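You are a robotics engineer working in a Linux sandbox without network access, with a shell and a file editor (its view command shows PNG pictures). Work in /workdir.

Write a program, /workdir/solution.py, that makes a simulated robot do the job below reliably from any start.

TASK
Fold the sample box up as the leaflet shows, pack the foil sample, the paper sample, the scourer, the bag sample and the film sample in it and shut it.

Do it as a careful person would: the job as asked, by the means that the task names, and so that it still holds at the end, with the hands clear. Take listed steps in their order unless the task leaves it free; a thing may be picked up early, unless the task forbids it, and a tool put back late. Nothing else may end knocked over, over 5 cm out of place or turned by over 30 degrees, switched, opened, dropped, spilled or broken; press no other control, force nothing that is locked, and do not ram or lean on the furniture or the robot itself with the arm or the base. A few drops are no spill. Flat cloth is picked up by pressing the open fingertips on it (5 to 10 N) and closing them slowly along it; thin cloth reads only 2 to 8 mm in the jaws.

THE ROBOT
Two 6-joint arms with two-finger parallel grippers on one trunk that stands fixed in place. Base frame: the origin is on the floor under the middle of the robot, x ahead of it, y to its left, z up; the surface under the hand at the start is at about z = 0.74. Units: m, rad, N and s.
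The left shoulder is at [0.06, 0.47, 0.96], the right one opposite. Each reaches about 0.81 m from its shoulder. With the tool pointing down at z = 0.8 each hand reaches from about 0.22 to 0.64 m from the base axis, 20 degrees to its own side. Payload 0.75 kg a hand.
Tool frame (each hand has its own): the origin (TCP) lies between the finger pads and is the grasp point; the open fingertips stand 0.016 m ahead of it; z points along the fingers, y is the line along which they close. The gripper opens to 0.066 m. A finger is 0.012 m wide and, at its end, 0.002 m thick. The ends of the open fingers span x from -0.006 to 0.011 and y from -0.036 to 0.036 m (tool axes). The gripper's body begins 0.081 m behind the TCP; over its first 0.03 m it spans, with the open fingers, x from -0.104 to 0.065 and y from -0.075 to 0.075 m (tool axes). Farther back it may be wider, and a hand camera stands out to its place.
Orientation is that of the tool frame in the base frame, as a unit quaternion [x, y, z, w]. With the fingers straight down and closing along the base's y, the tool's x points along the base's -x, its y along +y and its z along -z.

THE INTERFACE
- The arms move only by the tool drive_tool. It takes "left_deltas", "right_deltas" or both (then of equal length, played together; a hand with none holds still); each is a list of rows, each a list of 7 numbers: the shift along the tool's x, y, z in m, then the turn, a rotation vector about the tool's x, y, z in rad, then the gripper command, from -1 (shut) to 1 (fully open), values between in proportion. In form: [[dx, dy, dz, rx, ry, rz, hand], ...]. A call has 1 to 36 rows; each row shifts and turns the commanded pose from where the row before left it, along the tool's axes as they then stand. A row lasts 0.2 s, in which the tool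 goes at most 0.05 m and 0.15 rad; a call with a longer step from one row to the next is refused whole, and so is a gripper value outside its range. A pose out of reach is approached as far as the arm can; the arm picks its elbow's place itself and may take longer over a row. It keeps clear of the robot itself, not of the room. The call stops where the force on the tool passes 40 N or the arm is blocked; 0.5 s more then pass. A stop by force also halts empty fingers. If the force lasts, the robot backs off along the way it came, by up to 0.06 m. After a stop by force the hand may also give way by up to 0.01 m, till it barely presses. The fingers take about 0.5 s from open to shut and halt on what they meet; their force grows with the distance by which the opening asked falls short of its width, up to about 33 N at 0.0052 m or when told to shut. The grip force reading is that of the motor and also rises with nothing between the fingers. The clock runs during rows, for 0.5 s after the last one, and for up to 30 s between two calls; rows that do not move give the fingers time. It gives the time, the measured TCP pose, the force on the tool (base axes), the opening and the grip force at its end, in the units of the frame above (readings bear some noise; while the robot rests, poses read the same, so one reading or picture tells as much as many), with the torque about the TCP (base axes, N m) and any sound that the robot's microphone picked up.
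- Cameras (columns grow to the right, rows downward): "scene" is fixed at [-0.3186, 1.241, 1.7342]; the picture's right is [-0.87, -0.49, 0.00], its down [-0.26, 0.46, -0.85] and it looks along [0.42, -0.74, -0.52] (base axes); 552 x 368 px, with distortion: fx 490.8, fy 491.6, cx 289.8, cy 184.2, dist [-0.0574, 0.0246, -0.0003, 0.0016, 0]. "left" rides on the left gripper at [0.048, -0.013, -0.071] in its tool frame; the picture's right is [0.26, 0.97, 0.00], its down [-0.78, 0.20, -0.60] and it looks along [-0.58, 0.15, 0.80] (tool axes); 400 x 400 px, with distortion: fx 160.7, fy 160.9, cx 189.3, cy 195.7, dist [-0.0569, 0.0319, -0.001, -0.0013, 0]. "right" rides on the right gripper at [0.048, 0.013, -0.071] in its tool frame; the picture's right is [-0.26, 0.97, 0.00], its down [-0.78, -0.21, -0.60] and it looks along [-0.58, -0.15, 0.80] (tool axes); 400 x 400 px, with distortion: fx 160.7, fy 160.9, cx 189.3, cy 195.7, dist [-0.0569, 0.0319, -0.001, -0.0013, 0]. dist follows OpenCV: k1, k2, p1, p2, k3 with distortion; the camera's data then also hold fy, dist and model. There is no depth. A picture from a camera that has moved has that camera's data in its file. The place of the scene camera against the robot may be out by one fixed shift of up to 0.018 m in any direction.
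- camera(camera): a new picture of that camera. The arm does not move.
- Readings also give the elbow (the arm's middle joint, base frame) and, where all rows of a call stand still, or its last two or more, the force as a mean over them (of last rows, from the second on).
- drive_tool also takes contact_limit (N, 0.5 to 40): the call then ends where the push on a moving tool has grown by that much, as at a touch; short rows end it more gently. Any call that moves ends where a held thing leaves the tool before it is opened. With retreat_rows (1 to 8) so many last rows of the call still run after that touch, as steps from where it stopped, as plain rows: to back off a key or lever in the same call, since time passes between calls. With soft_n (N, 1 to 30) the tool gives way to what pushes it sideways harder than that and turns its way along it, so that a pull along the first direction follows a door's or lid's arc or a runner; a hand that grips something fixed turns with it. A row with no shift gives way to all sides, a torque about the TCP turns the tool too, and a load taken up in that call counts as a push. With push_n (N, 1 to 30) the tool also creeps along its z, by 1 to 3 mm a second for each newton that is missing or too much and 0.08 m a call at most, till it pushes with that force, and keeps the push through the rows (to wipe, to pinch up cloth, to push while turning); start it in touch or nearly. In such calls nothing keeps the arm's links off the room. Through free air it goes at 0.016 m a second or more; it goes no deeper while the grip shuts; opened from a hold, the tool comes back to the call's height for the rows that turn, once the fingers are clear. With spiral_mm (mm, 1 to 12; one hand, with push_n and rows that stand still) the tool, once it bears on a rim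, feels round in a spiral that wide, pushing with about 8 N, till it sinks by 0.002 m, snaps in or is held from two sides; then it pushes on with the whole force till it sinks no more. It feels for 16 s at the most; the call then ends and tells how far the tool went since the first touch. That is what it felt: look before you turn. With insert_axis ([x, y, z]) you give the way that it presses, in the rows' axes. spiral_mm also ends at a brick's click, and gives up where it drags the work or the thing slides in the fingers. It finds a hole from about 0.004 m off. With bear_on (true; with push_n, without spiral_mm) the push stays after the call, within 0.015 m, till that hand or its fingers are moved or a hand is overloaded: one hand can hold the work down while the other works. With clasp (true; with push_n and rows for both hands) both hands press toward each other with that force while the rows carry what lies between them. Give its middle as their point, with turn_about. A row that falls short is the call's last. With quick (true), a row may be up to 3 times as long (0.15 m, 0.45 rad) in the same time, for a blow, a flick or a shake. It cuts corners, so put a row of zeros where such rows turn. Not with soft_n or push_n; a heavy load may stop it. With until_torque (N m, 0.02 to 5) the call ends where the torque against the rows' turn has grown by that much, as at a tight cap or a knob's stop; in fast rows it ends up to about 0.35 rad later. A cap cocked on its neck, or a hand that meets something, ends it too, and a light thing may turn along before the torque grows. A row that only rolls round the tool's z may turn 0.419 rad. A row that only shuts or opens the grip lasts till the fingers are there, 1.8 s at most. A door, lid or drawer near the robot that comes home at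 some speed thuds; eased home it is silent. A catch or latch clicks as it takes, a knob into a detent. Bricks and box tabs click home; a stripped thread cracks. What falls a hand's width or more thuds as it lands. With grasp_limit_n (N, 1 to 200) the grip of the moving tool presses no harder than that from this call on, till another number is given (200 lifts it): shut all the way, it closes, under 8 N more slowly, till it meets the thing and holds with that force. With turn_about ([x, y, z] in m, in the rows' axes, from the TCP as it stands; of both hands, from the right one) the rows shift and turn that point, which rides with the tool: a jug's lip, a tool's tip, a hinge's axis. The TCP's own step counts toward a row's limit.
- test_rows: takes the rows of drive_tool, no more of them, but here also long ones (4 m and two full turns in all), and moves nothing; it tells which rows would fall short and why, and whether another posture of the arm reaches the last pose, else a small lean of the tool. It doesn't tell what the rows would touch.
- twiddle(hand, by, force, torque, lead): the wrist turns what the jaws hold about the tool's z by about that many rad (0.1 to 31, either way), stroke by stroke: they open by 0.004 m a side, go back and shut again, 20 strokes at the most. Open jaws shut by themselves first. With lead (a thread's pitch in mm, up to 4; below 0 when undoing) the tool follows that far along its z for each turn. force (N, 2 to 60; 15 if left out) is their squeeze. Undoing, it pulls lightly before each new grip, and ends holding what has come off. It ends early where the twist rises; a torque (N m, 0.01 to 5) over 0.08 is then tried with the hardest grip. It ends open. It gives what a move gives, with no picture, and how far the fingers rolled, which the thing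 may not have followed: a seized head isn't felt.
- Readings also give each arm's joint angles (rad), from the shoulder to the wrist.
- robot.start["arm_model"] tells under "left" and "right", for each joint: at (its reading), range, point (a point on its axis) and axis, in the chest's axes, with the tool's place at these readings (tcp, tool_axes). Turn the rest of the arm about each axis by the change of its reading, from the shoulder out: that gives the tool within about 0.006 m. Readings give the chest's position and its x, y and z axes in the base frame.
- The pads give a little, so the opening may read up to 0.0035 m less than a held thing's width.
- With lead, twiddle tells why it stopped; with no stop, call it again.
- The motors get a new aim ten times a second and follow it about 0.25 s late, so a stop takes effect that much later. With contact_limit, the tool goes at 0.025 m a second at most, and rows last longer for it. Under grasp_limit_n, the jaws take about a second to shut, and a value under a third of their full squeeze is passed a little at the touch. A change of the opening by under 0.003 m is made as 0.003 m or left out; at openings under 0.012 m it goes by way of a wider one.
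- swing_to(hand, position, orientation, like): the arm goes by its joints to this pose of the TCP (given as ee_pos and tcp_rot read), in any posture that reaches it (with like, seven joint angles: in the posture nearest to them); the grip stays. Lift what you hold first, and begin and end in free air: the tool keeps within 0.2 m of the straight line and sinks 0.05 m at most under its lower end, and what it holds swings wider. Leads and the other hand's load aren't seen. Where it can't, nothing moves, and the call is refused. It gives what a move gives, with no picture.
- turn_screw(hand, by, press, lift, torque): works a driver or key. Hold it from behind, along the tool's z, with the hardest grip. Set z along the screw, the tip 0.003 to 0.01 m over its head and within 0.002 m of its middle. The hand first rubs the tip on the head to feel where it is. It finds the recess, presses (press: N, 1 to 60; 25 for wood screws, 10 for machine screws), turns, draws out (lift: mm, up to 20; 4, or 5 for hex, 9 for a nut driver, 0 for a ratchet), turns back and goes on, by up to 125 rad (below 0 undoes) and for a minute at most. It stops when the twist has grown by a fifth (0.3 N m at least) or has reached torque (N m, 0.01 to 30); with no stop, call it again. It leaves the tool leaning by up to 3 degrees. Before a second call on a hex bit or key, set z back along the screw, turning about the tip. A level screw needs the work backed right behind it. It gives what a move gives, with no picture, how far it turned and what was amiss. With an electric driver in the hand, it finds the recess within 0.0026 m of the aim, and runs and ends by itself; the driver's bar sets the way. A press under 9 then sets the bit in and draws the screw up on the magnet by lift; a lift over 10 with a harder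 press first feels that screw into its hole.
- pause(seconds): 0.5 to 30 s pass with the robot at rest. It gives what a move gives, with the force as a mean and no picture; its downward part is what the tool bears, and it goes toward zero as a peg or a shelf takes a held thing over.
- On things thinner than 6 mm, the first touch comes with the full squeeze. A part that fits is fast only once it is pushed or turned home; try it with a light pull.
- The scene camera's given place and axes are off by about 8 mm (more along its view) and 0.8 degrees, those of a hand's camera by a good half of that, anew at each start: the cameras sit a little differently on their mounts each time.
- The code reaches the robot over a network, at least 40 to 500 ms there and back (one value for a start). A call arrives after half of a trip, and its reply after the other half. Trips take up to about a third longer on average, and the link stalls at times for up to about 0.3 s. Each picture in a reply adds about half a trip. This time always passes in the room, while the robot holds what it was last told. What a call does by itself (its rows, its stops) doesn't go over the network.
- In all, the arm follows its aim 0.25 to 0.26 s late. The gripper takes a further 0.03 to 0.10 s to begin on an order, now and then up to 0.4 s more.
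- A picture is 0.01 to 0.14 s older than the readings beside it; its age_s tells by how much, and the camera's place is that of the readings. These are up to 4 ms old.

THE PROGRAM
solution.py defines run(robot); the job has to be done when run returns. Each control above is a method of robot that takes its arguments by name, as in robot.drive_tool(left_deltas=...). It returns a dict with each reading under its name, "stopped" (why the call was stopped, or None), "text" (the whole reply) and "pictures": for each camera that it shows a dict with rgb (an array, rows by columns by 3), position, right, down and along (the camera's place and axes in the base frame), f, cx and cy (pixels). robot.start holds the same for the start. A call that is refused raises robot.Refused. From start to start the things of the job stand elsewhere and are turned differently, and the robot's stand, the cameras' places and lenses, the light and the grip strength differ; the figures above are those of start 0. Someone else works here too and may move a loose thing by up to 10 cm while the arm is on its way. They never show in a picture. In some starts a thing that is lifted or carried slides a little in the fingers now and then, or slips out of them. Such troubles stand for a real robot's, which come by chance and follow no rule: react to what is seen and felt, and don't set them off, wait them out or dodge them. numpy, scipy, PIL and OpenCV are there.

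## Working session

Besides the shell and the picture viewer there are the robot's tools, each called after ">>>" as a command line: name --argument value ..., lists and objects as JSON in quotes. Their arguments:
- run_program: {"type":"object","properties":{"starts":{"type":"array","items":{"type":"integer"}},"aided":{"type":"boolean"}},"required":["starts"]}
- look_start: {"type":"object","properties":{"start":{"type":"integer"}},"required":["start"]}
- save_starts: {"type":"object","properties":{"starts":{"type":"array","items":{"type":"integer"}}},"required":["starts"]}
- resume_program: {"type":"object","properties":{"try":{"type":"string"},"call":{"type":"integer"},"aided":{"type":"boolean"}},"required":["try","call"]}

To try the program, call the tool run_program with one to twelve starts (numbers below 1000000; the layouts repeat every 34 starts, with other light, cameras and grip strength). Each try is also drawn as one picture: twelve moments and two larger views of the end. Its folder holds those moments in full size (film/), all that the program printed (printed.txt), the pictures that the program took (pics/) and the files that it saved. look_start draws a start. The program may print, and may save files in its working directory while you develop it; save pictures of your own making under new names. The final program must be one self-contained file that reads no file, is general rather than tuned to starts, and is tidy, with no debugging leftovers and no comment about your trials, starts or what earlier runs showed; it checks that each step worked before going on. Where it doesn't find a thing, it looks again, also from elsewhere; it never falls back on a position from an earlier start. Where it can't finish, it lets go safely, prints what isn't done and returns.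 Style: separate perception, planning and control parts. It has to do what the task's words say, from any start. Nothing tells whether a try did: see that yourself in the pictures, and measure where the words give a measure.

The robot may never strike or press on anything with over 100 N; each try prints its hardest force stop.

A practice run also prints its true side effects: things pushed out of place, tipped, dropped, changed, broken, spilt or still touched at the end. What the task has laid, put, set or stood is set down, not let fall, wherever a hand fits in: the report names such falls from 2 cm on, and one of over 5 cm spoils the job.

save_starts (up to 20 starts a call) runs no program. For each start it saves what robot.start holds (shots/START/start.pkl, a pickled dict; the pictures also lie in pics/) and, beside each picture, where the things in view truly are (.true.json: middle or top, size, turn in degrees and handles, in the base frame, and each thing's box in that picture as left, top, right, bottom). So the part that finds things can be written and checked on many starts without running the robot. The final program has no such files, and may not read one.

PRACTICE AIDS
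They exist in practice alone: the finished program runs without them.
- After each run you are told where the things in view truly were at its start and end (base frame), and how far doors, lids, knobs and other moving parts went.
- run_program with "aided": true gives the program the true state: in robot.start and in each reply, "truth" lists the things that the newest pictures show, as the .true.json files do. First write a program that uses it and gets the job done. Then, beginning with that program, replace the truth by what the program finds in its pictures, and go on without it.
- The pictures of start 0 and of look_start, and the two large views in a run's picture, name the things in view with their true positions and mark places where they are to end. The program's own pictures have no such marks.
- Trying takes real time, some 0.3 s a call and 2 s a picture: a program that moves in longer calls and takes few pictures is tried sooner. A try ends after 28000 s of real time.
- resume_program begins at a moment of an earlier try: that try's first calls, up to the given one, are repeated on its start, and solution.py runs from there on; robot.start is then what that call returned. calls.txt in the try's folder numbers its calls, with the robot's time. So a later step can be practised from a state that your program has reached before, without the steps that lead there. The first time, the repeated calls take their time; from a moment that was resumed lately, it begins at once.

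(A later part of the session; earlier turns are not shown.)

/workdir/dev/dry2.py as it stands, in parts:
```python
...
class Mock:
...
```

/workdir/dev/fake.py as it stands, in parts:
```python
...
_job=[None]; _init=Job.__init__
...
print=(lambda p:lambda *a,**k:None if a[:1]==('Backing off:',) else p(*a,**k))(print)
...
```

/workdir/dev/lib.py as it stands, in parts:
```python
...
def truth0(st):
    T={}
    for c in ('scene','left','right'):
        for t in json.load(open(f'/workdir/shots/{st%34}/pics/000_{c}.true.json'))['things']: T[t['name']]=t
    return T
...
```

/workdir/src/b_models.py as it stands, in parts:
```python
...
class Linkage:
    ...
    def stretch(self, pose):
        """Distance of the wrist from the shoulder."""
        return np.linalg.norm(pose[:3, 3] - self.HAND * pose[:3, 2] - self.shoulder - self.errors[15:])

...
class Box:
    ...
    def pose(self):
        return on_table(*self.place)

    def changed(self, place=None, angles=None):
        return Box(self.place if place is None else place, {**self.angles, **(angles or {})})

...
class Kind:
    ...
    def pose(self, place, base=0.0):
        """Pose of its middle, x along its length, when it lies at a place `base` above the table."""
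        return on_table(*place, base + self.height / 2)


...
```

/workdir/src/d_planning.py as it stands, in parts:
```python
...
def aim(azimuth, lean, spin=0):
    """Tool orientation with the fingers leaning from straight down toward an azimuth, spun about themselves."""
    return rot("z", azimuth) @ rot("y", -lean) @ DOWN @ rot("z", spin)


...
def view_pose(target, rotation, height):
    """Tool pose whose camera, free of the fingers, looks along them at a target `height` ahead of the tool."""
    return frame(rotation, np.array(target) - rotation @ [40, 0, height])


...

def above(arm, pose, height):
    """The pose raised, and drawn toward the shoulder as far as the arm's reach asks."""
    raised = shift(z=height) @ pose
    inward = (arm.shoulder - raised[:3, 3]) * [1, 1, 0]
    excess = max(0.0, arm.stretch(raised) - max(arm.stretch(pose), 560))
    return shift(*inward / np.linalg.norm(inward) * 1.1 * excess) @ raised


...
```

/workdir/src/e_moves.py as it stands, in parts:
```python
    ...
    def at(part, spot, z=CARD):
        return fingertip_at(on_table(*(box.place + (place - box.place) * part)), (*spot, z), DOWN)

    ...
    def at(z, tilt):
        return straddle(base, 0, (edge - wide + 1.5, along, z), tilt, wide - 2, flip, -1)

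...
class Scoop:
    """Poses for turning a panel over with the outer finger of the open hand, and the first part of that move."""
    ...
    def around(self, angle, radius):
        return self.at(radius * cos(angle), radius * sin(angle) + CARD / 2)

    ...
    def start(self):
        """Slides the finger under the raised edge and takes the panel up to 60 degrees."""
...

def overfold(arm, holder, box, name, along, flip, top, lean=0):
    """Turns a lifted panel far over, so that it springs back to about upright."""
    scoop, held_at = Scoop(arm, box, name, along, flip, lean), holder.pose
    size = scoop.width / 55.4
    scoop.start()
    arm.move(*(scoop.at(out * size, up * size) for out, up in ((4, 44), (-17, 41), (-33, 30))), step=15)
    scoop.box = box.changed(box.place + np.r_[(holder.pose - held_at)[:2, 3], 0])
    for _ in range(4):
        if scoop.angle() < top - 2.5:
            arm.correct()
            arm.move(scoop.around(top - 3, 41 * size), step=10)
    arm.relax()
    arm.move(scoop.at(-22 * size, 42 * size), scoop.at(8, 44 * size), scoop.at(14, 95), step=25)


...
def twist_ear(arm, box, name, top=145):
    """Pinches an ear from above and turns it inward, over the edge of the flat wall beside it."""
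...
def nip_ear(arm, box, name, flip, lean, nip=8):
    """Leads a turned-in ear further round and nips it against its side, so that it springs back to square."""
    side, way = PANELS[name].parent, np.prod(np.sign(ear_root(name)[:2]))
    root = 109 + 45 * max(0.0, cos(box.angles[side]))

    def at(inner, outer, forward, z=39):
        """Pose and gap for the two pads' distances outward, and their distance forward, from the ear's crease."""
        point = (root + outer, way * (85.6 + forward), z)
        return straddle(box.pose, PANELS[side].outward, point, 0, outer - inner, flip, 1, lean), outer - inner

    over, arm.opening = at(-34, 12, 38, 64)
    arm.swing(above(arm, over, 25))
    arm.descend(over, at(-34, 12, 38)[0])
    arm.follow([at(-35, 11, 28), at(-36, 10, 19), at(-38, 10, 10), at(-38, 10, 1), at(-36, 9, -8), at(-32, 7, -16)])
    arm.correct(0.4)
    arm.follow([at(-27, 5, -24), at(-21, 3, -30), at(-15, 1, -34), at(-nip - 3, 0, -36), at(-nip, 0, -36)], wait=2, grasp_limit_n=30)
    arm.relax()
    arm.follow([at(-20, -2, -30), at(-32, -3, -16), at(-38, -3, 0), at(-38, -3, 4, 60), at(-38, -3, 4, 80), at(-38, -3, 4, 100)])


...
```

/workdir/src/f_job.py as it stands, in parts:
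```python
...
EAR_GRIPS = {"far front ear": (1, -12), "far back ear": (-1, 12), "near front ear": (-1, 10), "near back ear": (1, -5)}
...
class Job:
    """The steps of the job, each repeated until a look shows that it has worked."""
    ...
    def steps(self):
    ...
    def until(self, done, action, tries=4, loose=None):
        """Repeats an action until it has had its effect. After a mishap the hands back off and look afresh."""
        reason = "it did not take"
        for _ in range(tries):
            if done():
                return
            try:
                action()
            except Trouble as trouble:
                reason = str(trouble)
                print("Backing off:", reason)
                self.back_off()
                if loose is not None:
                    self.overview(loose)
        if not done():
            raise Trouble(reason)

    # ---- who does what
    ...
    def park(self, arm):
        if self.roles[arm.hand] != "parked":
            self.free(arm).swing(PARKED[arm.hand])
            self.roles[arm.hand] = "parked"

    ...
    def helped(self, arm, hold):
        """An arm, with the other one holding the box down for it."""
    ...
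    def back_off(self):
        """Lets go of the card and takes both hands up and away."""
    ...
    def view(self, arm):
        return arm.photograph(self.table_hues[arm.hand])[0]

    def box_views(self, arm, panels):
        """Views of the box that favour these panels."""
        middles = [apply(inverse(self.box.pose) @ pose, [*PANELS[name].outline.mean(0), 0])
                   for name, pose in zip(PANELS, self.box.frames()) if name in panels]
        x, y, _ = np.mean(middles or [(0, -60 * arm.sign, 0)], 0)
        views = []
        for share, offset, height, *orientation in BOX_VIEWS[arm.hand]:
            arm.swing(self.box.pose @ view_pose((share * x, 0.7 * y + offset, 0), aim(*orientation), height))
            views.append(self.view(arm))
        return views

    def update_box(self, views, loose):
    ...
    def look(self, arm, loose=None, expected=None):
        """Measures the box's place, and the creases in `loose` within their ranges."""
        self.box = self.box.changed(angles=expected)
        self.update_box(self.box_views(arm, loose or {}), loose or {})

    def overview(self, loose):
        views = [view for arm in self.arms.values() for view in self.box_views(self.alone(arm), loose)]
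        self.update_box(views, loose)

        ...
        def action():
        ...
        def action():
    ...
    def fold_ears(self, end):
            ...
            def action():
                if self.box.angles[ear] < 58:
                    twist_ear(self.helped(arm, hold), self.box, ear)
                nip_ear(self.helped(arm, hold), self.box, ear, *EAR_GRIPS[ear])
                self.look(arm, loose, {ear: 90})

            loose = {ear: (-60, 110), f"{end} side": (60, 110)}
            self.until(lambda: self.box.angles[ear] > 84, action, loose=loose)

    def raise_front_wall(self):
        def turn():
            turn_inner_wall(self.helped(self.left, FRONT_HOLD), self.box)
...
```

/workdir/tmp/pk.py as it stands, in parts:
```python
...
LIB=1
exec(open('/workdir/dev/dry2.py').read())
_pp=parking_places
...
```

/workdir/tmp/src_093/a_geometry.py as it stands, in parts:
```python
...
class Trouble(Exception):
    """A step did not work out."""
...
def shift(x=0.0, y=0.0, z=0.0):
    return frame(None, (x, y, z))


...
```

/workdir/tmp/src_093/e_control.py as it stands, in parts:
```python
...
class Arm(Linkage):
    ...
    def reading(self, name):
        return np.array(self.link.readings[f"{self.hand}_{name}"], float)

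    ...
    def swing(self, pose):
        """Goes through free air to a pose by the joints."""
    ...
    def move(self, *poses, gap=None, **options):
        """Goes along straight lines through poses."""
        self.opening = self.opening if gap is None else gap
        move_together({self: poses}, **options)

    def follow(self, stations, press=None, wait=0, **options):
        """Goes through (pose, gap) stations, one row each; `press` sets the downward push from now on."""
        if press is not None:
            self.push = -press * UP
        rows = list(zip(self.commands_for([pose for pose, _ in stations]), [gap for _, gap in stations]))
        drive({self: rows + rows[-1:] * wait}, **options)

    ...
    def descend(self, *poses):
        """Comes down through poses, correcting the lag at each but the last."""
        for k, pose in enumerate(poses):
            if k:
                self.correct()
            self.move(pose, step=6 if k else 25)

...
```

```bash
cd /workdir; cat src/c_perception.py; cat dev/dry2.py
```

```text
# ======================================================================================================
# Perception
# ======================================================================================================

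CARD_HUE = np.array([0.27, -0.095])     # log(R/G) and log(B/G) of the card, less those of the table
FINE = 3                                # silhouettes are drawn this much finer than the picture

Edges = namedtuple("Edges", "chosen pixels normals")


def camera_of(picture):
    """Pose of a picture's camera as the robot gives it."""
    left, _, right = np.linalg.svd(np.array([picture["right"], picture["down"], picture["along"]], float).T)
    return frame(left @ right, np.array(picture["position"]) * 1000)


def sample_at(image, pixels):
    """The image's values at these pixels; nan outside it."""
    return map_coordinates(image, [pixels[..., 1], pixels[..., 0]], order=1, cval=np.nan)


class View:
    """A picture, with its colours taken relative to the table's and the pose of its camera."""

    def __init__(self, picture, camera, table_hue=None):
        self.lens = {key: picture[key] for key in ("f", "fy", "cx", "cy", "dist")}
        self.camera = camera
        logs = np.log(cv2.GaussianBlur(picture["rgb"].astype(np.float32), (0, 0), 0.7) + 6)
        self.light, hue = logs.max(2), logs[..., ::2] - logs[..., 1:2]
        self.table_hue = self.find_table_hue(hue) if table_hue is None else table_hue
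        self.hue = hue - self.table_hue.astype(np.float32)
        red, blue = self.hue[..., 0], self.hue[..., 1]
        along, across = np.moveaxis(self.hue @ np.array([CARD_HUE, CARD_HUE[::-1] * [-1, 1]]).T, -1, 0) / (CARD_HUE @ CARD_HUE)
        lit = self.light > 3.9
        # Card in the shade is a deeper brown than card in the light, whereas the robot's dark parts are grey.
        known = (lit & (blue < np.maximum(0.12 - 0.7 * red, -0.02)) & (blue > np.minimum(-0.13 - 1.2 * red, -0.18))
                 & (red > -0.1) & (red < 0.38 - 0.3 * blue) & ((red < 0.12) | (self.light - 2 * blue > 4.55)))
        self.card = np.where(known, np.clip(red / 0.26, 0, 1), np.nan).astype(np.float32)
        self.shade = np.where(known, self.light, np.nan).astype(np.float32)
        strangeness = np.hypot(across, along - np.clip(along, 0, 1.2))
        self.other = np.where(lit, np.clip((strangeness - 0.15) / 0.3, 0, 1), np.nan).astype(np.float32)
        self.bare = np.where(lit, known & (red < 0.07), np.nan).astype(np.float32)

    def coloured(self, kind):
        """Where the picture has the colour that tells this kind of sample."""
        within = [((self.hue > bounds[::2]) & (self.hue < bounds[1::2])).all(2) for bounds in kind.hues]
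        return (np.any(within, 0) & (self.light > 3.9)).astype(np.float32)

    def find_table_hue(self, hue):
        """The hue that is common on the work area together with the card's."""
        grid = np.mgrid[220:600:5, -500:450:5].reshape(2, -1).T
        pixels = self.project(np.c_[grid, np.full(len(grid), TABLE)])
        hues = np.stack([sample_at(hue[..., k], pixels) for k in (0, 1)], 1)[sample_at(self.light, pixels) > 4.1]
        counts = cv2.GaussianBlur(np.histogram2d(*hues.T, 200, [[-1, 1]] * 2)[0], (0, 0), 2)
        pairs = counts * np.roll(counts, -np.round(CARD_HUE * 100).astype(int), (0, 1))
        table = (np.array(np.unravel_index(pairs.argmax(), pairs.shape)) + 0.5) / 100 - 1
        near = hues[np.linalg.norm(hues - table, axis=1) < 0.07]
        return np.median(near, 0) if len(near) else table

    def project(self, points, camera=None):
        """Pixels of base-frame points; points behind the camera fall far outside the picture."""
        local = apply(inverse(self.camera if camera is None else camera), points)
        flat = local[..., :2] / np.maximum(local[..., 2:], 1.0)
        flat *= 2.5 / np.maximum(np.linalg.norm(flat, axis=-1, keepdims=True), 2.5)
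        x, y = flat[..., 0], flat[..., 1]
        k1, k2, p1, p2, k3 = self.lens["dist"]
        r2 = x * x + y * y
        radial = 1 + r2 * (k1 + r2 * (k2 + r2 * k3))
        return np.stack([self.lens["f"] * (x * radial + 2 * p1 * x * y + p2 * (r2 + 2 * x * x)) + self.lens["cx"],
                         self.lens["fy"] * (y * radial + p1 * (r2 + 2 * y * y) + 2 * p2 * x * y) + self.lens["cy"]], -1)

    def draw(self, shape, pixels, fine=1):
        """The silhouette of a shape whose edge points lie at these pixels."""
        mask = np.zeros(np.array(self.light.shape) * fine, np.uint8)
        corners = np.round(((pixels + 0.5) * fine - 0.5) * 16).astype(np.int32)
        for piece in shape.pieces:
            cv2.fillConvexPoly(mask, cv2.convexHull(corners[piece]), 1, shift=4)
        return mask

    def outline(self, shape, frames, camera=None):
        """The shape's edge points that lie on its silhouette, with the outward normals there."""
        pixels = self.project(shape.placed(frames), camera)
        along = self.project(shape.placed(frames, along=1.0), camera) - pixels
        normals = along[:, ::-1] * [1, -1] / (np.linalg.norm(along, axis=1, keepdims=True) + 1e-9)
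        mask = self.draw(shape, pixels, FINE)

        def covered(offset):
            spots = (pixels + offset * normals + 0.5) * FINE - 0.5
            return map_coordinates(mask, spots.T[::-1], order=0, cval=1).astype(int)

        sense = covered(-3) - covered(3)
        normals *= sense[:, None]
        chosen = np.flatnonzero(shape.plain & (sense != 0) & (covered(0.7) == 0))
        return Edges(chosen, pixels[chosen], normals[chosen])

    def misfit(self, shape, frames, edges, camera=None):
        """By how many pixels the shape's edge points miss the edges found for them."""
        pixels = self.project(shape.placed(frames, edges.chosen), camera)
        return ((pixels - edges.pixels) * edges.normals).sum(1)


def find_edges(member, outline, reach):
    """Moves an outline's points along their normals to where `member` falls from 1 to 0."""
    offsets = np.arange(-reach - 3.5, reach + 3.6, 0.5)
    profile = sample_at(member, outline.pixels[:, None] + offsets[:, None] * outline.normals[:, None])
    windows = np.lib.stride_tricks.sliding_window_view(profile, 13, axis=1)
    fall = np.nan_to_num(windows @ np.array([1, 1, 1, 1, 1, 1, 0, -1, -1, -1, -1, -1, -1]) / 6)
    offsets = offsets[6:-6]
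    best = 1 + (fall * np.exp(-(offsets / reach) ** 2 / 5))[:, 1:-1].argmax(1)
    before, peak, after = (fall[np.arange(len(best)), best + k] for k in (-1, 0, 1))
    good = (peak > 0.4) & (np.minimum(before, after) > 0.3) & (np.maximum(before, after) < peak + 0.03)
    offset = offsets[best] + np.clip((after - before) / np.maximum(2 * peak - before - after, 1e-3) / 4, -0.5, 0.5)
    return Edges(outline.chosen[good], (outline.pixels + offset[:, None] * outline.normals)[good], outline.normals[good])


def agreement(member, outline):
    """Counts the outline's points that the picture bears out and those that it contradicts."""
    inner, outer = (sample_at(member, outline.pixels + k * outline.normals) for k in (-3, 3))
    return np.array([((inner > 0.5) & (outer < 0.5)).sum(), ((inner < 0.4) | (outer > 0.8)).sum()])


def box_agreement(views, box):
    """The share of the box's visible outline that these views bear out."""
    agreed, contradicted = sum(agreement(view.card, view.outline(box.shape, box.frames())) for view in views)
    return agreed / (agreed + contradicted + 3)


def search_box(views, box, span, turn):
    """The place, within `span` and `turn` of the box's, at which its silhouette covers the card best."""
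    step = span / 12
    moves = np.mgrid[-span:span + 1:step, -span:span + 1:step, 0:1].reshape(3, -1).T
    yaws = box.place[2] + np.linspace(-turn, turn, 2 * int(turn / step * 3) + 1)
    scores = np.zeros((len(yaws), len(moves)))
    for view in views:
        votes = np.nan_to_num(2 * view.card - 1)
        for k, yaw in enumerate(yaws):
            frames = box.changed(np.r_[box.place[:2], yaw]).frames()
            outline = view.outline(box.shape, frames)
            points = box.shape.placed(frames, outline.chosen[::2])
            outward = 1.2 * step * outline.normals[::2] @ view.camera[:3, :2].T
            for side in (-1, 1):
                pixels = view.project(points + side * outward + moves[:, None])
                scores[k] -= side * np.nansum(sample_at(votes, pixels), 1)
    k, best = np.unravel_index((scores - np.linalg.norm(moves, axis=1) / 50).argmax(), scores.shape)
    return box.changed(np.r_[box.place[:2] + moves[best, :2], yaws[k]])


def match_blank(view, box):
    """Finds the flat blank's edges in a view whose camera pose is only roughly known; None if it isn't there."""
    frames, values = box.frames(), np.zeros(6)

    def camera(values):
        return view.camera @ frame(turned(values[:3]), values[3:])

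    for reach in (30, 20, 14, 9, 6, 4, 3, 3):
        edges = find_edges(view.card, view.outline(box.shape, frames, camera(values)), reach)
        if len(edges.chosen) < 25:
            return None
        values, _ = robust_fit(lambda v: view.misfit(box.shape, frames, edges, camera(v)), values, 0,
                               [0.1] * 3 + [15] * 3, max(0.5, reach / 4), 3)
    agreed, contradicted = agreement(view.card, view.outline(box.shape, frames, camera(values)))
    return edges if contradicted < 0.1 * agreed else None


def calibrate(shots, box):
    """Fits the arms' errors and the blank's place to shots of (linkage, joint readings, view, edges).

    Sets the errors, and returns the box and each shot's typical misfit in pixels.
    """
    arms = list(dict.fromkeys(shot[0] for shot in shots))

    def misfits(values):
        frames, errors = box.changed(values[:3]).frames(), dict(zip(arms, values[3:].reshape(-1, 18)))
        return [view.misfit(box.shape, frames, edges, arm.camera_pose(q, errors[arm])) for arm, q, view, edges in shots]

    values = np.concatenate([box.place] + [arm.errors for arm in arms])
    prior, spread = np.r_[box.place, np.zeros(18 * len(arms))], np.r_[200, 200, 50, np.tile(Linkage.ERROR_SPREAD, len(arms))]
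    for scale in (8, 2, 0.7):
        values, _ = robust_fit(lambda v: np.concatenate(misfits(v)), values, prior, spread, scale)
    for arm, errors in zip(arms, values[3:].reshape(-1, 18)):
        arm.errors = errors
    return box.changed(values[:3]), [np.percentile(np.abs(misfit), 75) for misfit in misfits(values)]


def track_box(views, box, loose):
    """Refits the box's place and the creases in `loose`, each of which is sought within its range of angles."""
    votes = [np.nan_to_num(2 * view.card - 1) for view in views]

    def cover(box):
        points = box.shape.placed(box.frames())
        return sum(vote[view.draw(box.shape, view.project(points)) > 0].sum() for view, vote in zip(views, votes))

    def varied(values):
        return box.changed(values[:3], dict(zip(loose, values[3:])))

    for name, (low, high) in loose.items():
        expected = box.angles[name]
        box = max((box.changed(angles={name: angle}) for angle in np.arange(low, high + 1, 4)),
                  key=lambda trial: cover(trial) - abs(trial.angles[name] - expected))
    values = prior = np.r_[box.place, [box.angles[name] for name in loose]]
    for reach in (10, 7, 5, 3, 3):
        found = [find_edges(view.card, view.outline(box.shape, varied(values).frames()), reach) for view in views]

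        def misfits(values):
            frames = varied(values).frames()
            return np.concatenate([view.misfit(box.shape, frames, edges) for view, edges in zip(views, found)])

        values, doubt = robust_fit(misfits, values, prior, [8, 8, 3] + [8] * len(loose), max(0.6, reach / 4))
    return varied(values), doubt


def angle_by_contrast(views, box, name, low, high):
    """The angle of a panel that stands in front of other card, where its edges show as changes of brightness."""
    chosen = box.shape.pieces[list(PANELS).index(name)]

    def contrast(view, frames):
        pixels, ahead = (view.project(box.shape.placed(frames, chosen, along)) for along in (0.0, 1.0))
        lengths = np.linalg.norm(ahead - pixels, axis=1)
        normals = (ahead - pixels)[:, ::-1] * [1, -1] / (lengths[:, None] + 1e-9)
        change = sample_at(view.shade, pixels + 1.5 * normals) - sample_at(view.shade, pixels - 1.5 * normals)
        return np.nansum(np.sqrt(lengths) * np.minimum(np.abs(change), 0.3))

    return max(range(low, high + 1), key=lambda angle: sum(contrast(view, box.changed(angles={name: angle}).frames()) for view in views))


def search_sample(view, kind, area, base=0.0):
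    """The best place for a sample within an area (x0, x1, y0, y1), and its score from 0 to 2."""
    cell, rim = 4, 100
    xs, ys = np.arange(area[0] - rim, area[1] + rim, cell), np.arange(area[2] - rim, area[3] + rim, cell)
    pixels = view.project(np.stack(np.meshgrid(xs, ys, TABLE + base + 0.6 * kind.height, indexing="ij"), -1)[:, :, 0])
    other, colour = (np.nan_to_num(sample_at(image, pixels)) for image in (view.other, view.coloured(kind)))
    offsets, inside = np.moveaxis(np.mgrid[-96:97:cell, -96:97:cell], 0, -1), np.s_[rim // cell:-rim // cell]
    best = (-1.0, None)
    for yaw in range(0, 180, 6):
        beyond = (np.abs(offsets @ rot("z", yaw)[:2, :2]) - kind.size[:2] / 2).max(2)
        body, ring = (mask / mask.sum() for mask in (beyond < 0, (beyond > 6) & (beyond < 20)))
        score = (cv2.filter2D(other, -1, body - ring) + np.minimum(cv2.filter2D(colour, -1, body) / kind.share, 1))[inside, inside]
        i, j = np.unravel_index(score.argmax(), score.shape)
        if score[i, j] > best[0]:
            best = (float(score[i, j]), np.array([xs[inside][i], ys[inside][j], yaw], float))
    return best


def fit_sample(view, kind, pose_of, values, spread):
    """Refines the values from which `pose_of` gives a sample's pose, by the sample's outline."""
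    prior = values
    for reach in (12, 8, 5, 4):
        edges = find_edges(view.other, view.outline(kind.shape, pose_of(values)[None]), reach)
        if len(edges.chosen) < 8:
            break
        values, _ = robust_fit(lambda v: view.misfit(kind.shape, pose_of(v)[None], edges), values, prior, spread, reach / 4)
    return values


def find_sample(views, kind, area, base=0.0):
    """The place (x, y, yaw) of a sample within an area, from the view that shows it best; None if none does."""
    (score, place), view = max(((search_sample(view, kind, area, base), view) for view in views), key=lambda hit: hit[0][0])
    if score < 1.3:
        return None
    return fit_sample(view, kind, lambda place: kind.pose(place, base), place, [8, 8, 6])


def shows_bare_table(views, points):
    """Whether each of these points is seen as bare table in one of the views."""
    return np.any([sample_at(view.bare, view.project(points)) > 0.5 for view in views], 0).all()


def find_wall(views):
    """The line (x, y, yaw) along which the bare table ends at the wall on the robot's right."""
    def score(place):
        strips = [apply(on_table(*place), [(x, y, 0) for x in range(-200, 301, 10)]) for y in (6, 18, -6, -18)]
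        return sum(np.nansum([1, 1, -1, -1] @ sample_at(view.bare, view.project(np.array(strips)))) for view in views)

    return max(((450, y, yaw) for y in range(-540, -840, -6) for yaw in range(-12, 13, 2)), key=score)


"""dry run of src on a kinematic mock: python3 dev/dry2.py LAYOUT... [-v]"""
exec(open('/workdir/dev/lib.py').read())
V='-v' in sys.argv
def spheres(L,q,gap,arm=True):
    S=[]
    for k in (1,-1):
        y=gap/2
        S+=[(4,k*(y+2),11,5.5),(4,k*(y+4),0,8),(3,k*(y+7),-14,12),(3,k*(y+10),-30,17)]+[(x,k*(y+12),z,17) for x in (-10,14) for z in (-48,-66)]
    S+=[(x,y,-88,16) for x in (-12,12) for y in np.linspace(-62,62,7)]
    S+=[(55,0,-82,24),(33,0,-90,20),(-70,0,-108,28),(-95,0,-120,30),(-45,0,-100,22),(-12,0,-125,36),(-12,0,-160,36),(0,0,-200,40)]
    S=np.array(S,float); T,J,_=L.chain(q); P=apply(T,S[:,:3]); r=S[:,3]
    P=np.vstack([P]+[J[3]+(J[2]-J[3])*t for t in np.linspace(.1,1,8)]); r=np.r_[r,[36]*8]
    return P,r
def caller():
    f=sys._getframe(); names=[]
    while f:
        names.append(f.f_code.co_name); f=f.f_back
    skip={'caller','chk','put','drive_tool','swing_to','call','drive','move_together','move','follow','stay','descend','action','until','<lambda>','<module>','main','note','<listcomp>','<genexpr>'}
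    return '<'.join([n for n in names if n not in skip][:4])
class Mock:
    class Refused(Exception): pass
    def __init__(s,n):
        st=pickle.load(open(f'/workdir/shots/{n}/start.pkl','rb')); s.start=st; s.r=dict(st); s.L={h:Linkage(h) for h in HANDS}
        s.q={h:np.delete(np.array(st[h+'_joint angles']),2) for h in HANDS}
        s.cmd={h:frame(Rotation.from_quat(st[h+'_tcp_rot']).as_matrix(),np.array(st[h+'_ee_pos'])*1000) for h in HANDS}; s.t=0; s.n=0; s.notes={}; s.job=None; s.hold={h:0 for h in HANDS}
    def note(s,what,val):
        k=(s.job.step,caller(),what); s.notes[k]=min(s.notes.get(k,1e9),val)
    def put(s,h):
        q=s.L[h].joints_for(s.cmd[h],s.q[h])
        if q is None: s.note('REACH '+h,0); return
        s.q[h]=q; s.r[h+'_joint angles']=np.insert(q,2,0); s.r[h+'_ee_pos']=s.cmd[h][:3,3]/1000; s.r[h+'_tcp_rot']=Rotation.from_matrix(s.cmd[h][:3,:3]).as_quat(); s.chk(h)
        if s.L[h].room(q)<0.1: s.note('limit '+h+str(np.minimum(q-Linkage.LIMITS[0],Linkage.LIMITS[1]-q).argmin()),s.L[h].room(q))
        if s.L[h].stretch(s.cmd[h])>584: s.note('stretch '+h,-s.L[h].stretch(s.cmd[h]))
    def chk(s,h,free=False):
        (P,r),(Q,t)=[spheres(s.L[k],s.q[k],s.r[k+'_finger_gap']*1000) for k in HANDS]; d=(np.linalg.norm(P[:,None]-Q,axis=2)-r[:,None]-t).min()
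        s.least=min(getattr(s,'least',999),d)
        if d<(40 if free else 22): s.note('apart '+h,d)
        j=s.job; G=apply(s.L[h].read_pose(s.q[h]),gripper_points(round(s.r[h+'_finger_gap']*1000)))
        if 1:
            d=clearances(G,FURNITURE[1:]+[LEAFLET,wall_obstacle(find_wall(0))]).min()
            if d<5: s.note('furn '+h,d)
            if j.step_k>1 and not any(w in caller() for w in ('pick_up','set_down')):
                d=clearances(G,j.sample_obstacles(getattr(j,'kind',None))).min()
                if d<(25 if free else 10): s.note('sample '+h,d)
            if free or 'glide' in caller():
                d=clearances(G,box_obstacles(j.box)+FURNITURE[:1]).min()
                if d<18: s.note('box '+h,d)
    def rep(s): s.n+=1; return {**s.r,'stopped':None,'text':'heard: click','time':s.t}
    def drive_tool(s,left_deltas=None,right_deltas=None,**k):
        for i in range(len(left_deltas or right_deltas)):
          for h,rows in (('left',left_deltas),('right',right_deltas)):
            if rows:
                r=rows[i]; assert np.linalg.norm(r[:3])<=.05 and np.linalg.norm(r[3:6])<=.15 and len(rows)<=36
                q0=s.q[h]; s.cmd[h]=s.cmd[h]@frame(turned(r[3:6]),np.array(r[:3])*1000); s.put(h)
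                if np.abs(s.q[h]-q0).max()>0.45: s.note('jump '+h,-np.abs(s.q[h]-q0).max())
                g=(r[6]+1)*.033; c=caller(); s.r[h+'_grasp_force']=5
                if 'pick_up' in c and g<.001: s.hold[h]=s.job.kind.width/1000
                if g>.001: s.hold[h]=0
                s.r[h+'_finger_gap']=max(g,s.hold[h]) if 'lift' not in c and 'twist' not in c else .062 if 'lift' in c else max(g,.003)
        s.t+=0.5+0.2*len(left_deltas or right_deltas); return s.rep()
    def swing_to(s,hand,position,orientation,like=None):
        s.cmd[hand]=frame(Rotation.from_quat(orientation).as_matrix(),np.array(position)*1000); q0,q1=s.q[hand],np.delete(np.array(like),2)
        a,b=s.L[hand].read_pose(q0)[:3,3],s.cmd[hand][:3,3]
        for u in np.linspace(0,1,int(np.abs(q1-q0).max()/.12)+3)[1:]:
            s.q[hand]=q0+(q1-q0)*u; s.chk(hand,True); p=s.L[hand].read_pose(s.q[hand])[:3,3]
            if p[2]<min(a[2],b[2])-40: s.note('sink '+hand,p[2]-min(a[2],b[2]))
            off=np.linalg.norm(p-a-(b-a)*np.clip((p-a)@(b-a)/((b-a)@(b-a)+1e-9),0,1))
            if off>170: s.note('wide '+hand,-off)
        s.put(hand); s.t+=1+np.abs(q1-q0).max(); return s.rep()
    def camera(s,camera): s.t+=.5; return s.rep()
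    def pause(s,seconds): return s.rep()
exec(open('/workdir/dev/fake.py').read())
def main(n):
    global T
    T=truth0(n); T['n']=n; m=Mock(n); job=m.job=Job(m); t0=time.time(); ev=job.events=[]
    T.setdefault('scourer',dict(centre=[.43,-.5,.75],yaw=30))
    try:
        for k,(name,step) in enumerate(job.steps()):
            job.step,job.step_k=name,k; step()
    except Trouble as e: ev.append('FAILED %s: %s'%(name,e))
    print(n,'t%.0f calls %d cpu %.0f'%(m.t,m.n,time.time()-t0),*ev); return m.notes
allnotes={}
for n in [] if 'LIB' in globals() else [int(a) for a in sys.argv[1:] if a.isdigit()] or range(34):
    for k,v in main(n).items(): allnotes.setdefault(k,[]).append((v,n))
for k,v in allnotes.items(): print(k[0][:26],'|',k[1],'|',k[2],'%.2f'%min(v)[0] if abs(min(v)[0])<3 else '%.0f'%min(v)[0],[n for _,n in sorted(v)][:4],len(v))
```

```bash
cd /workdir; cp -r src tmp/src_094; cat dev/fake.py; cat dev/lib.py; cat mk.sh
```

```text
Arm.photograph=lambda s,h=None:(s.link.call('camera',camera=s.hand),s.joints)
Arm.lead=lambda s,q,sense,force:np.zeros(6)
def _cal(s):
    s.box=Box(true_place(T))
    for hand,poses in CALIBRATION_POSES.items():
        arm=s.alone(s.arms[hand])
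        for x,y,height,*o in poses: arm.swing(frame(aim(*o),(x,y,TABLE+height)))
Job.calibrate_arms=_cal
Job.update_box=lambda s,views,loose:None
_job=[None]; _init=Job.__init__
def _i(s,r): _init(s,r); _job[0]=s
Job.__init__=_i
def find_sample(views,kind,area,base=0.0):
    t=T[kind.name]; return np.array(_job[0].lying.get(kind.name,[t['centre'][0]*1000,t['centre'][1]*1000,t['yaw']]),float)
shows_bare_table=lambda views,points:points[:,1].max()<470
_carry=Job.carry
def _c(s,kind,plan,height):
    s.kind=kind; s.events.append('%s%s%.1f'%(kind.name[:2],'>' if height>50 else '~',plan.cost)); r=_carry(s,kind,plan,height); s.kind=None; return r
Job.carry=_c
_bo=Job.back_off
def _b(s):
    import traceback; tb=sys.exc_info()[2]
    raise Trouble(str(sys.exc_info()[1])+' @'+'<'.join(f.name for f in traceback.extract_tb(tb)[::-1][1:7]))
Job.back_off=_b
print=(lambda p:lambda *a,**k:None if a[:1]==('Backing off:',) else p(*a,**k))(print)

WALLS={1:-594,16:-636,30:-624,20:-588,3:-660,8:-690,25:-670,27:-670,28:-660,7:-660,6:-660,12:-660,21:-600,13:-600,11:-600,18:-600,24:-600,31:-600,2:-600}
find_wall=lambda views:(450,WALLS.get(T.get('n'),-640),0)
import glob,json,pickle,sys,time,os
exec(''.join(open(f).read() for f in sorted(glob.glob('/workdir/src/[a-f]_*.py'))))
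np.set_printoptions(precision=2,suppress=True,linewidth=200)
def load(f):
    c=json.load(open(f[:-4]+'.json')); c['rgb']=cv2.imread(f)[:,:,::-1].copy(); return c
def truth0(st):
    T={}
    for c in ('scene','left','right'):
        for t in json.load(open(f'/workdir/shots/{st%34}/pics/000_{c}.true.json'))['things']: T[t['name']]=t
    return T
def true_place(T):
    b=T['sample box']; return np.array([b['centre'][0]*1000,b['centre'][1]*1000,wrap(b['yaw']+180)])
def mount0(h):
    s=1 if h=='left' else -1
    return camera_of(dict(right=[.2563*s,.9666,0],down=[-.7763,.2052*s,-.596],along=[-.576,.1528*s,.803],position=[.0477,-.0126*s,-.0712]))
def overlay(rgb,pts,k=2,col=(255,0,0)):
    im=cv2.resize(rgb,None,fx=k,fy=k,interpolation=cv2.INTER_CUBIC) if rgb.shape[0]<=400 and k>1 else rgb.copy()
    for p in pts: cv2.circle(im,(int((p[0]+.5)*k),int((p[1]+.5)*k)),1,col,-1)
    return im
def sheet(ims,cols,size=None,out='/workdir/tmp/a.png'):
    ims=[cv2.resize(i,(size,size*i.shape[0]//i.shape[1]),interpolation=cv2.INTER_AREA) if size else i for i in ims]
    H=max(i.shape[0] for i in ims); W=max(i.shape[1] for i in ims); ims=[np.pad(i,((0,H-i.shape[0]),(0,W-i.shape[1]),(0,0))) for i in ims]
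    ims+=[0*ims[0]]*(-len(ims)%cols); cv2.imwrite(out,np.vstack([np.hstack(ims[i:i+cols]) for i in range(0,len(ims),cols)])[:,:,::-1])
#!/bin/sh
# sh mk.sh [final | STOP [RUN CALL]]
cd /workdir; cat src/[a-f]_*.py > solution.py
[ "$1" = final ] && exit
cat src/z_dev.py >> solution.py
if [ -n "$2" ]; then echo "RESUME=('$2',$3)" >> solution.py; else echo "RESUME=None" >> solution.py; fi
echo "STOP='$1'" >> solution.py
[ -f src/zz_exp.py ] && cat src/zz_exp.py >> solution.py
exit 0
```

```bash
cd /workdir; python3 - <<'E'
import re
def sub(f,a,b):
    s=open(f).read(); assert s.count(a)==1,(f,a,s.count(a)); open(f,'w').write(s.replace(a,b))
sub('src/e_moves.py','''def overfold(arm, holder, box, name, along, flip, top, lean=0):
    """Turns a lifted panel far over, so that it springs back to about upright."""
    scoop, held_at = Scoop(arm, box, name, along, flip, lean), holder.pose
    size = scoop.width / 55.4
    scoop.start()
    arm.move(*(scoop.at(out * size, up * size) for out, up in ((4, 44), (-17, 41), (-33, 30))), step=15)
''','''def overfold(arm, holder, box, name, along, flip, top, lean=0):
    """Turns a lifted panel far over, so that it springs back to about upright.

    The hard last part goes straight down, which keeps the joints' friction out of the force reading.
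    """
    scoop, held_at = Scoop(arm, box, name, along, flip, lean), holder.pose
    size = scoop.width / 55.4
    scoop.start()
    arm.move(*(scoop.at(out * size, up * size) for out, up in ((4, 44), (-17, 41), (-37, 31))), step=15)
''')
sub('src/e_moves.py','arm.move(scoop.around(top - 3, 41 * size), step=10)','arm.move(scoop.around(top - 3, 35), step=10)')
sub('src/e_moves.py','''    over, arm.opening = at(-34, 12, 38, 64)
    arm.swing(above(arm, over, 25))
    arm.descend(over, at(-34, 12, 38)[0])
    arm.follow([at(-35, 11, 28), at(-36, 10, 19), at(-38, 10, 10), at(-38, 10, 1), at(-36, 9, -8), at(-32, 7, -16)])
''','''    over, arm.opening = at(-34, 17, 38, 64)
    arm.swing(above(arm, over, 25))
    arm.descend(over, at(-34, 17, 38)[0])
    arm.follow([at(-35, 17, 28), at(-36, 17, 19), at(-38, 17, 10), at(-38, 16, 1), at(-36, 13, -8), at(-32, 8, -16)])
''')
sub('src/d_planning.py','''def above(arm, pose, height):
    """The pose raised, and drawn toward the shoulder as far as the arm's reach asks."""
    raised = shift(z=height) @ pose
    inward = (arm.shoulder - raised[:3, 3]) * [1, 1, 0]
    excess = max(0.0, arm.stretch(raised) - max(arm.stretch(pose), 560))
    return shift(*inward / np.linalg.norm(inward) * 1.1 * excess) @ raised
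''','''def drawn_in(arm, pose, reach):
    """The pose, drawn toward the shoulder until the wrist is within this reach."""
    inward = (arm.shoulder - pose[:3, 3]) * [1, 1, 0]
    return shift(*inward / np.linalg.norm(inward) * 1.1 * max(0.0, arm.stretch(pose) - reach)) @ pose


def above(arm, pose, height):
    """The pose raised, and drawn toward the shoulder as far as the arm's reach asks."""
    return drawn_in(arm, shift(z=height) @ pose, max(arm.stretch(pose), 560))
''')
sub('src/f_job.py','''        reason = "it did not take"
        for _ in range(tries):
            if done():
                return
            try:
                action()
            except Trouble as trouble:
                reason = str(trouble)
                print("Backing off:", reason)
                self.back_off()
                if loose is not None:
                    self.overview(loose)
        if not done():
            raise Trouble(reason)
''','''        reason, shaken = "it did not take", False
        for attempt in range(tries + 1):
            try:
                if shaken:
                    self.back_off()
                    if loose is not None:
                        self.overview(loose)
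                    shaken = False
                if done():
                    return
                if attempt < tries:
                    action()
            except Trouble as trouble:
                reason, shaken = str(trouble), True
                print("Backing off:", reason)
        raise Trouble(reason)
''')
sub('src/f_job.py','''            arm.swing(self.box.pose @ view_pose((share * x, 0.7 * y + offset, 0), aim(*orientation), height))
            views.append(self.view(arm))
        return views
''','''            pose = self.box.pose @ view_pose((share * x, 0.7 * y + offset, 0), aim(*orientation), height)
            arm.swing(drawn_in(arm, pose, 570))
            views.append(self.view(arm))
        return views
''')
sub('src/f_job.py','''                    twist_ear(self.helped(arm, hold), self.box, ear)
                nip_ear(self.helped(arm, hold), self.box, ear, *EAR_GRIPS[ear])
                self.look(arm, loose, {ear: 90})

            loose = {ear: (-60, 110), f"{end} side": (60, 110)}
            self.until(lambda: self.box.angles[ear] > 84, action, loose=loose)
''','''                    twist_ear(self.helped(arm, hold), self.box, ear)
                    self.look(arm, loose, {ear: 76})
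                else:
                    nip_ear(self.helped(arm, hold), self.box, ear, *EAR_GRIPS[ear])
                    self.look(arm, loose, {ear: 90})

            loose = {ear: (-60, 110), f"{end} side": (60, 110)}
            self.until(lambda: self.box.angles[ear] > 84, action, 7, loose)
''')
s=open('dev/fake.py').read()
s=s[:s.index('_bo=Job.back_off')]+'''def _until(s,done,action,tries=4,loose=None):
    for _ in range(tries):
        if done(): return
        try: action()
        except Trouble:
            import traceback; tb=sys.exc_info()[2]
            raise Trouble(str(sys.exc_info()[1])+' @'+'<'.join(f.name for f in traceback.extract_tb(tb)[::-1][1:7]))
    if not done(): raise Trouble('did not take')
Job.until=_until
'''+s[s.index('\nWALLS'):]
open('dev/fake.py','w').write(s)
E
cat > tmp/off.py <<'E'
LIB=1
exec(open('/workdir/dev/dry2.py').read())
import copy
T=truth0(0); T['n']=0; m=Mock(0); job=m.job=Job(m); job.events=[]
T.setdefault('scourer',dict(centre=[.43,-.5,.75],yaw=30))
names=[n for n,_ in job.steps()]
for k,name in enumerate(names):
    job.step,job.step_k=name,k
    if k>3 and not name.startswith(('place','pack')):
        res=[]
        for ax,vals in enumerate([(-30,-20,-12,12,20,30),(-45,-30,-20,20,30,45),(-12,-8,8,12)]):
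            for v in vals:
                j=copy.deepcopy(job); mm=j.left.link.robot; mm.job=j; mm.notes={}; _job[0]=j; off=np.eye(3)[ax]*v; j.box=j.box.changed(j.box.place+off)
                for a in j.arms.values(): j.park(a)
                j.work=lambda done,action,loose,tries=4,j=j: j.until(done,action,tries,loose)
                try: dict(j.steps())[name](); bad=[(kk[2],round(vv,2)) for kk,vv in mm.notes.items() if kk[2].startswith(('REACH','furn','jump','stretch')) or kk[2].startswith('limit') and vv<.05 or kk[2].startswith('apart') and vv<8]
                except Trouble as e: bad=[str(e).split('@')[1].split('<')[-3:][0]+'!']
                if bad: res.append('%s%+d:%s'%('xyw'[ax],v,str(bad[0]).replace("'",'').replace(' ','')))
        print(name,*res); _job[0]=job
    dict(job.steps())[name]()
E
python3 tmp/off.py
```

```text
fold up the far side x+12:(stretchleft,np.float64(-589.9)) x+20:(stretchleft,np.float64(-595.96)) x+30:descend! y-45:lift! y-30:descend! y-20:(stretchleft,np.float64(-594.4)) w-12:lift! w-8:descend!
fold in the far ears x+12:(stretchright,np.float64(-590.37)) x+20:(stretchright,np.float64(-595.98)) x+30:descend! y+20:(stretchright,np.float64(-596.64)) y+30:descend! y+45:twist_ear! w+8:(stretchright,np.float64(-601.53)) w+12:twist_ear!
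fold up the near side x-30:(furnleft,np.float64(-5.97)) x-20:(furnleft,np.float64(4.03))
fold in the near ears
raise the front wall x+30:(limitleft1,np.float64(0.04)) y-45:lift! y-30:(limitleft1,np.float64(0.02))
roll the inner wall over and latch it x+12:(furnleft,np.float64(-0.39)) x+20:(furnleft,np.float64(-7.97)) x+30:(furnleft,np.float64(-17.07)) y-45:(stretchleft,np.float64(-591.37)) w-12:(furnleft,np.float64(-8.97)) w-8:(furnleft,np.float64(-2.21))
crease the lid's wings and flap x-30:(furnright,np.float64(-9.29)) x-20:(furnright,np.float64(0.71)) x+30:(furnright,np.float64(-0.8)) y-45:(limitleft1,np.float64(0.01)) y+20:(furnright,np.float64(-2.32)) y+30:(furnright,np.float64(3.76)) y+45:(furnright,np.float64(0.45)) w-12:descend! w-8:(furnright,np.float64(-13.24)) w+8:(furnright,np.float64(0.38)) w+12:lift!
raise the back wall x+30:(stretchright,np.float64(-585.47)) y+20:(stretchright,np.float64(-589.28)) y+30:(stretchright,np.float64(-598.27)) y+45:hoist_back_wall! w-12:(stretchright,np.float64(-592.35)) w-8:(stretchright,np.float64(-585.23))
shut the lid
```

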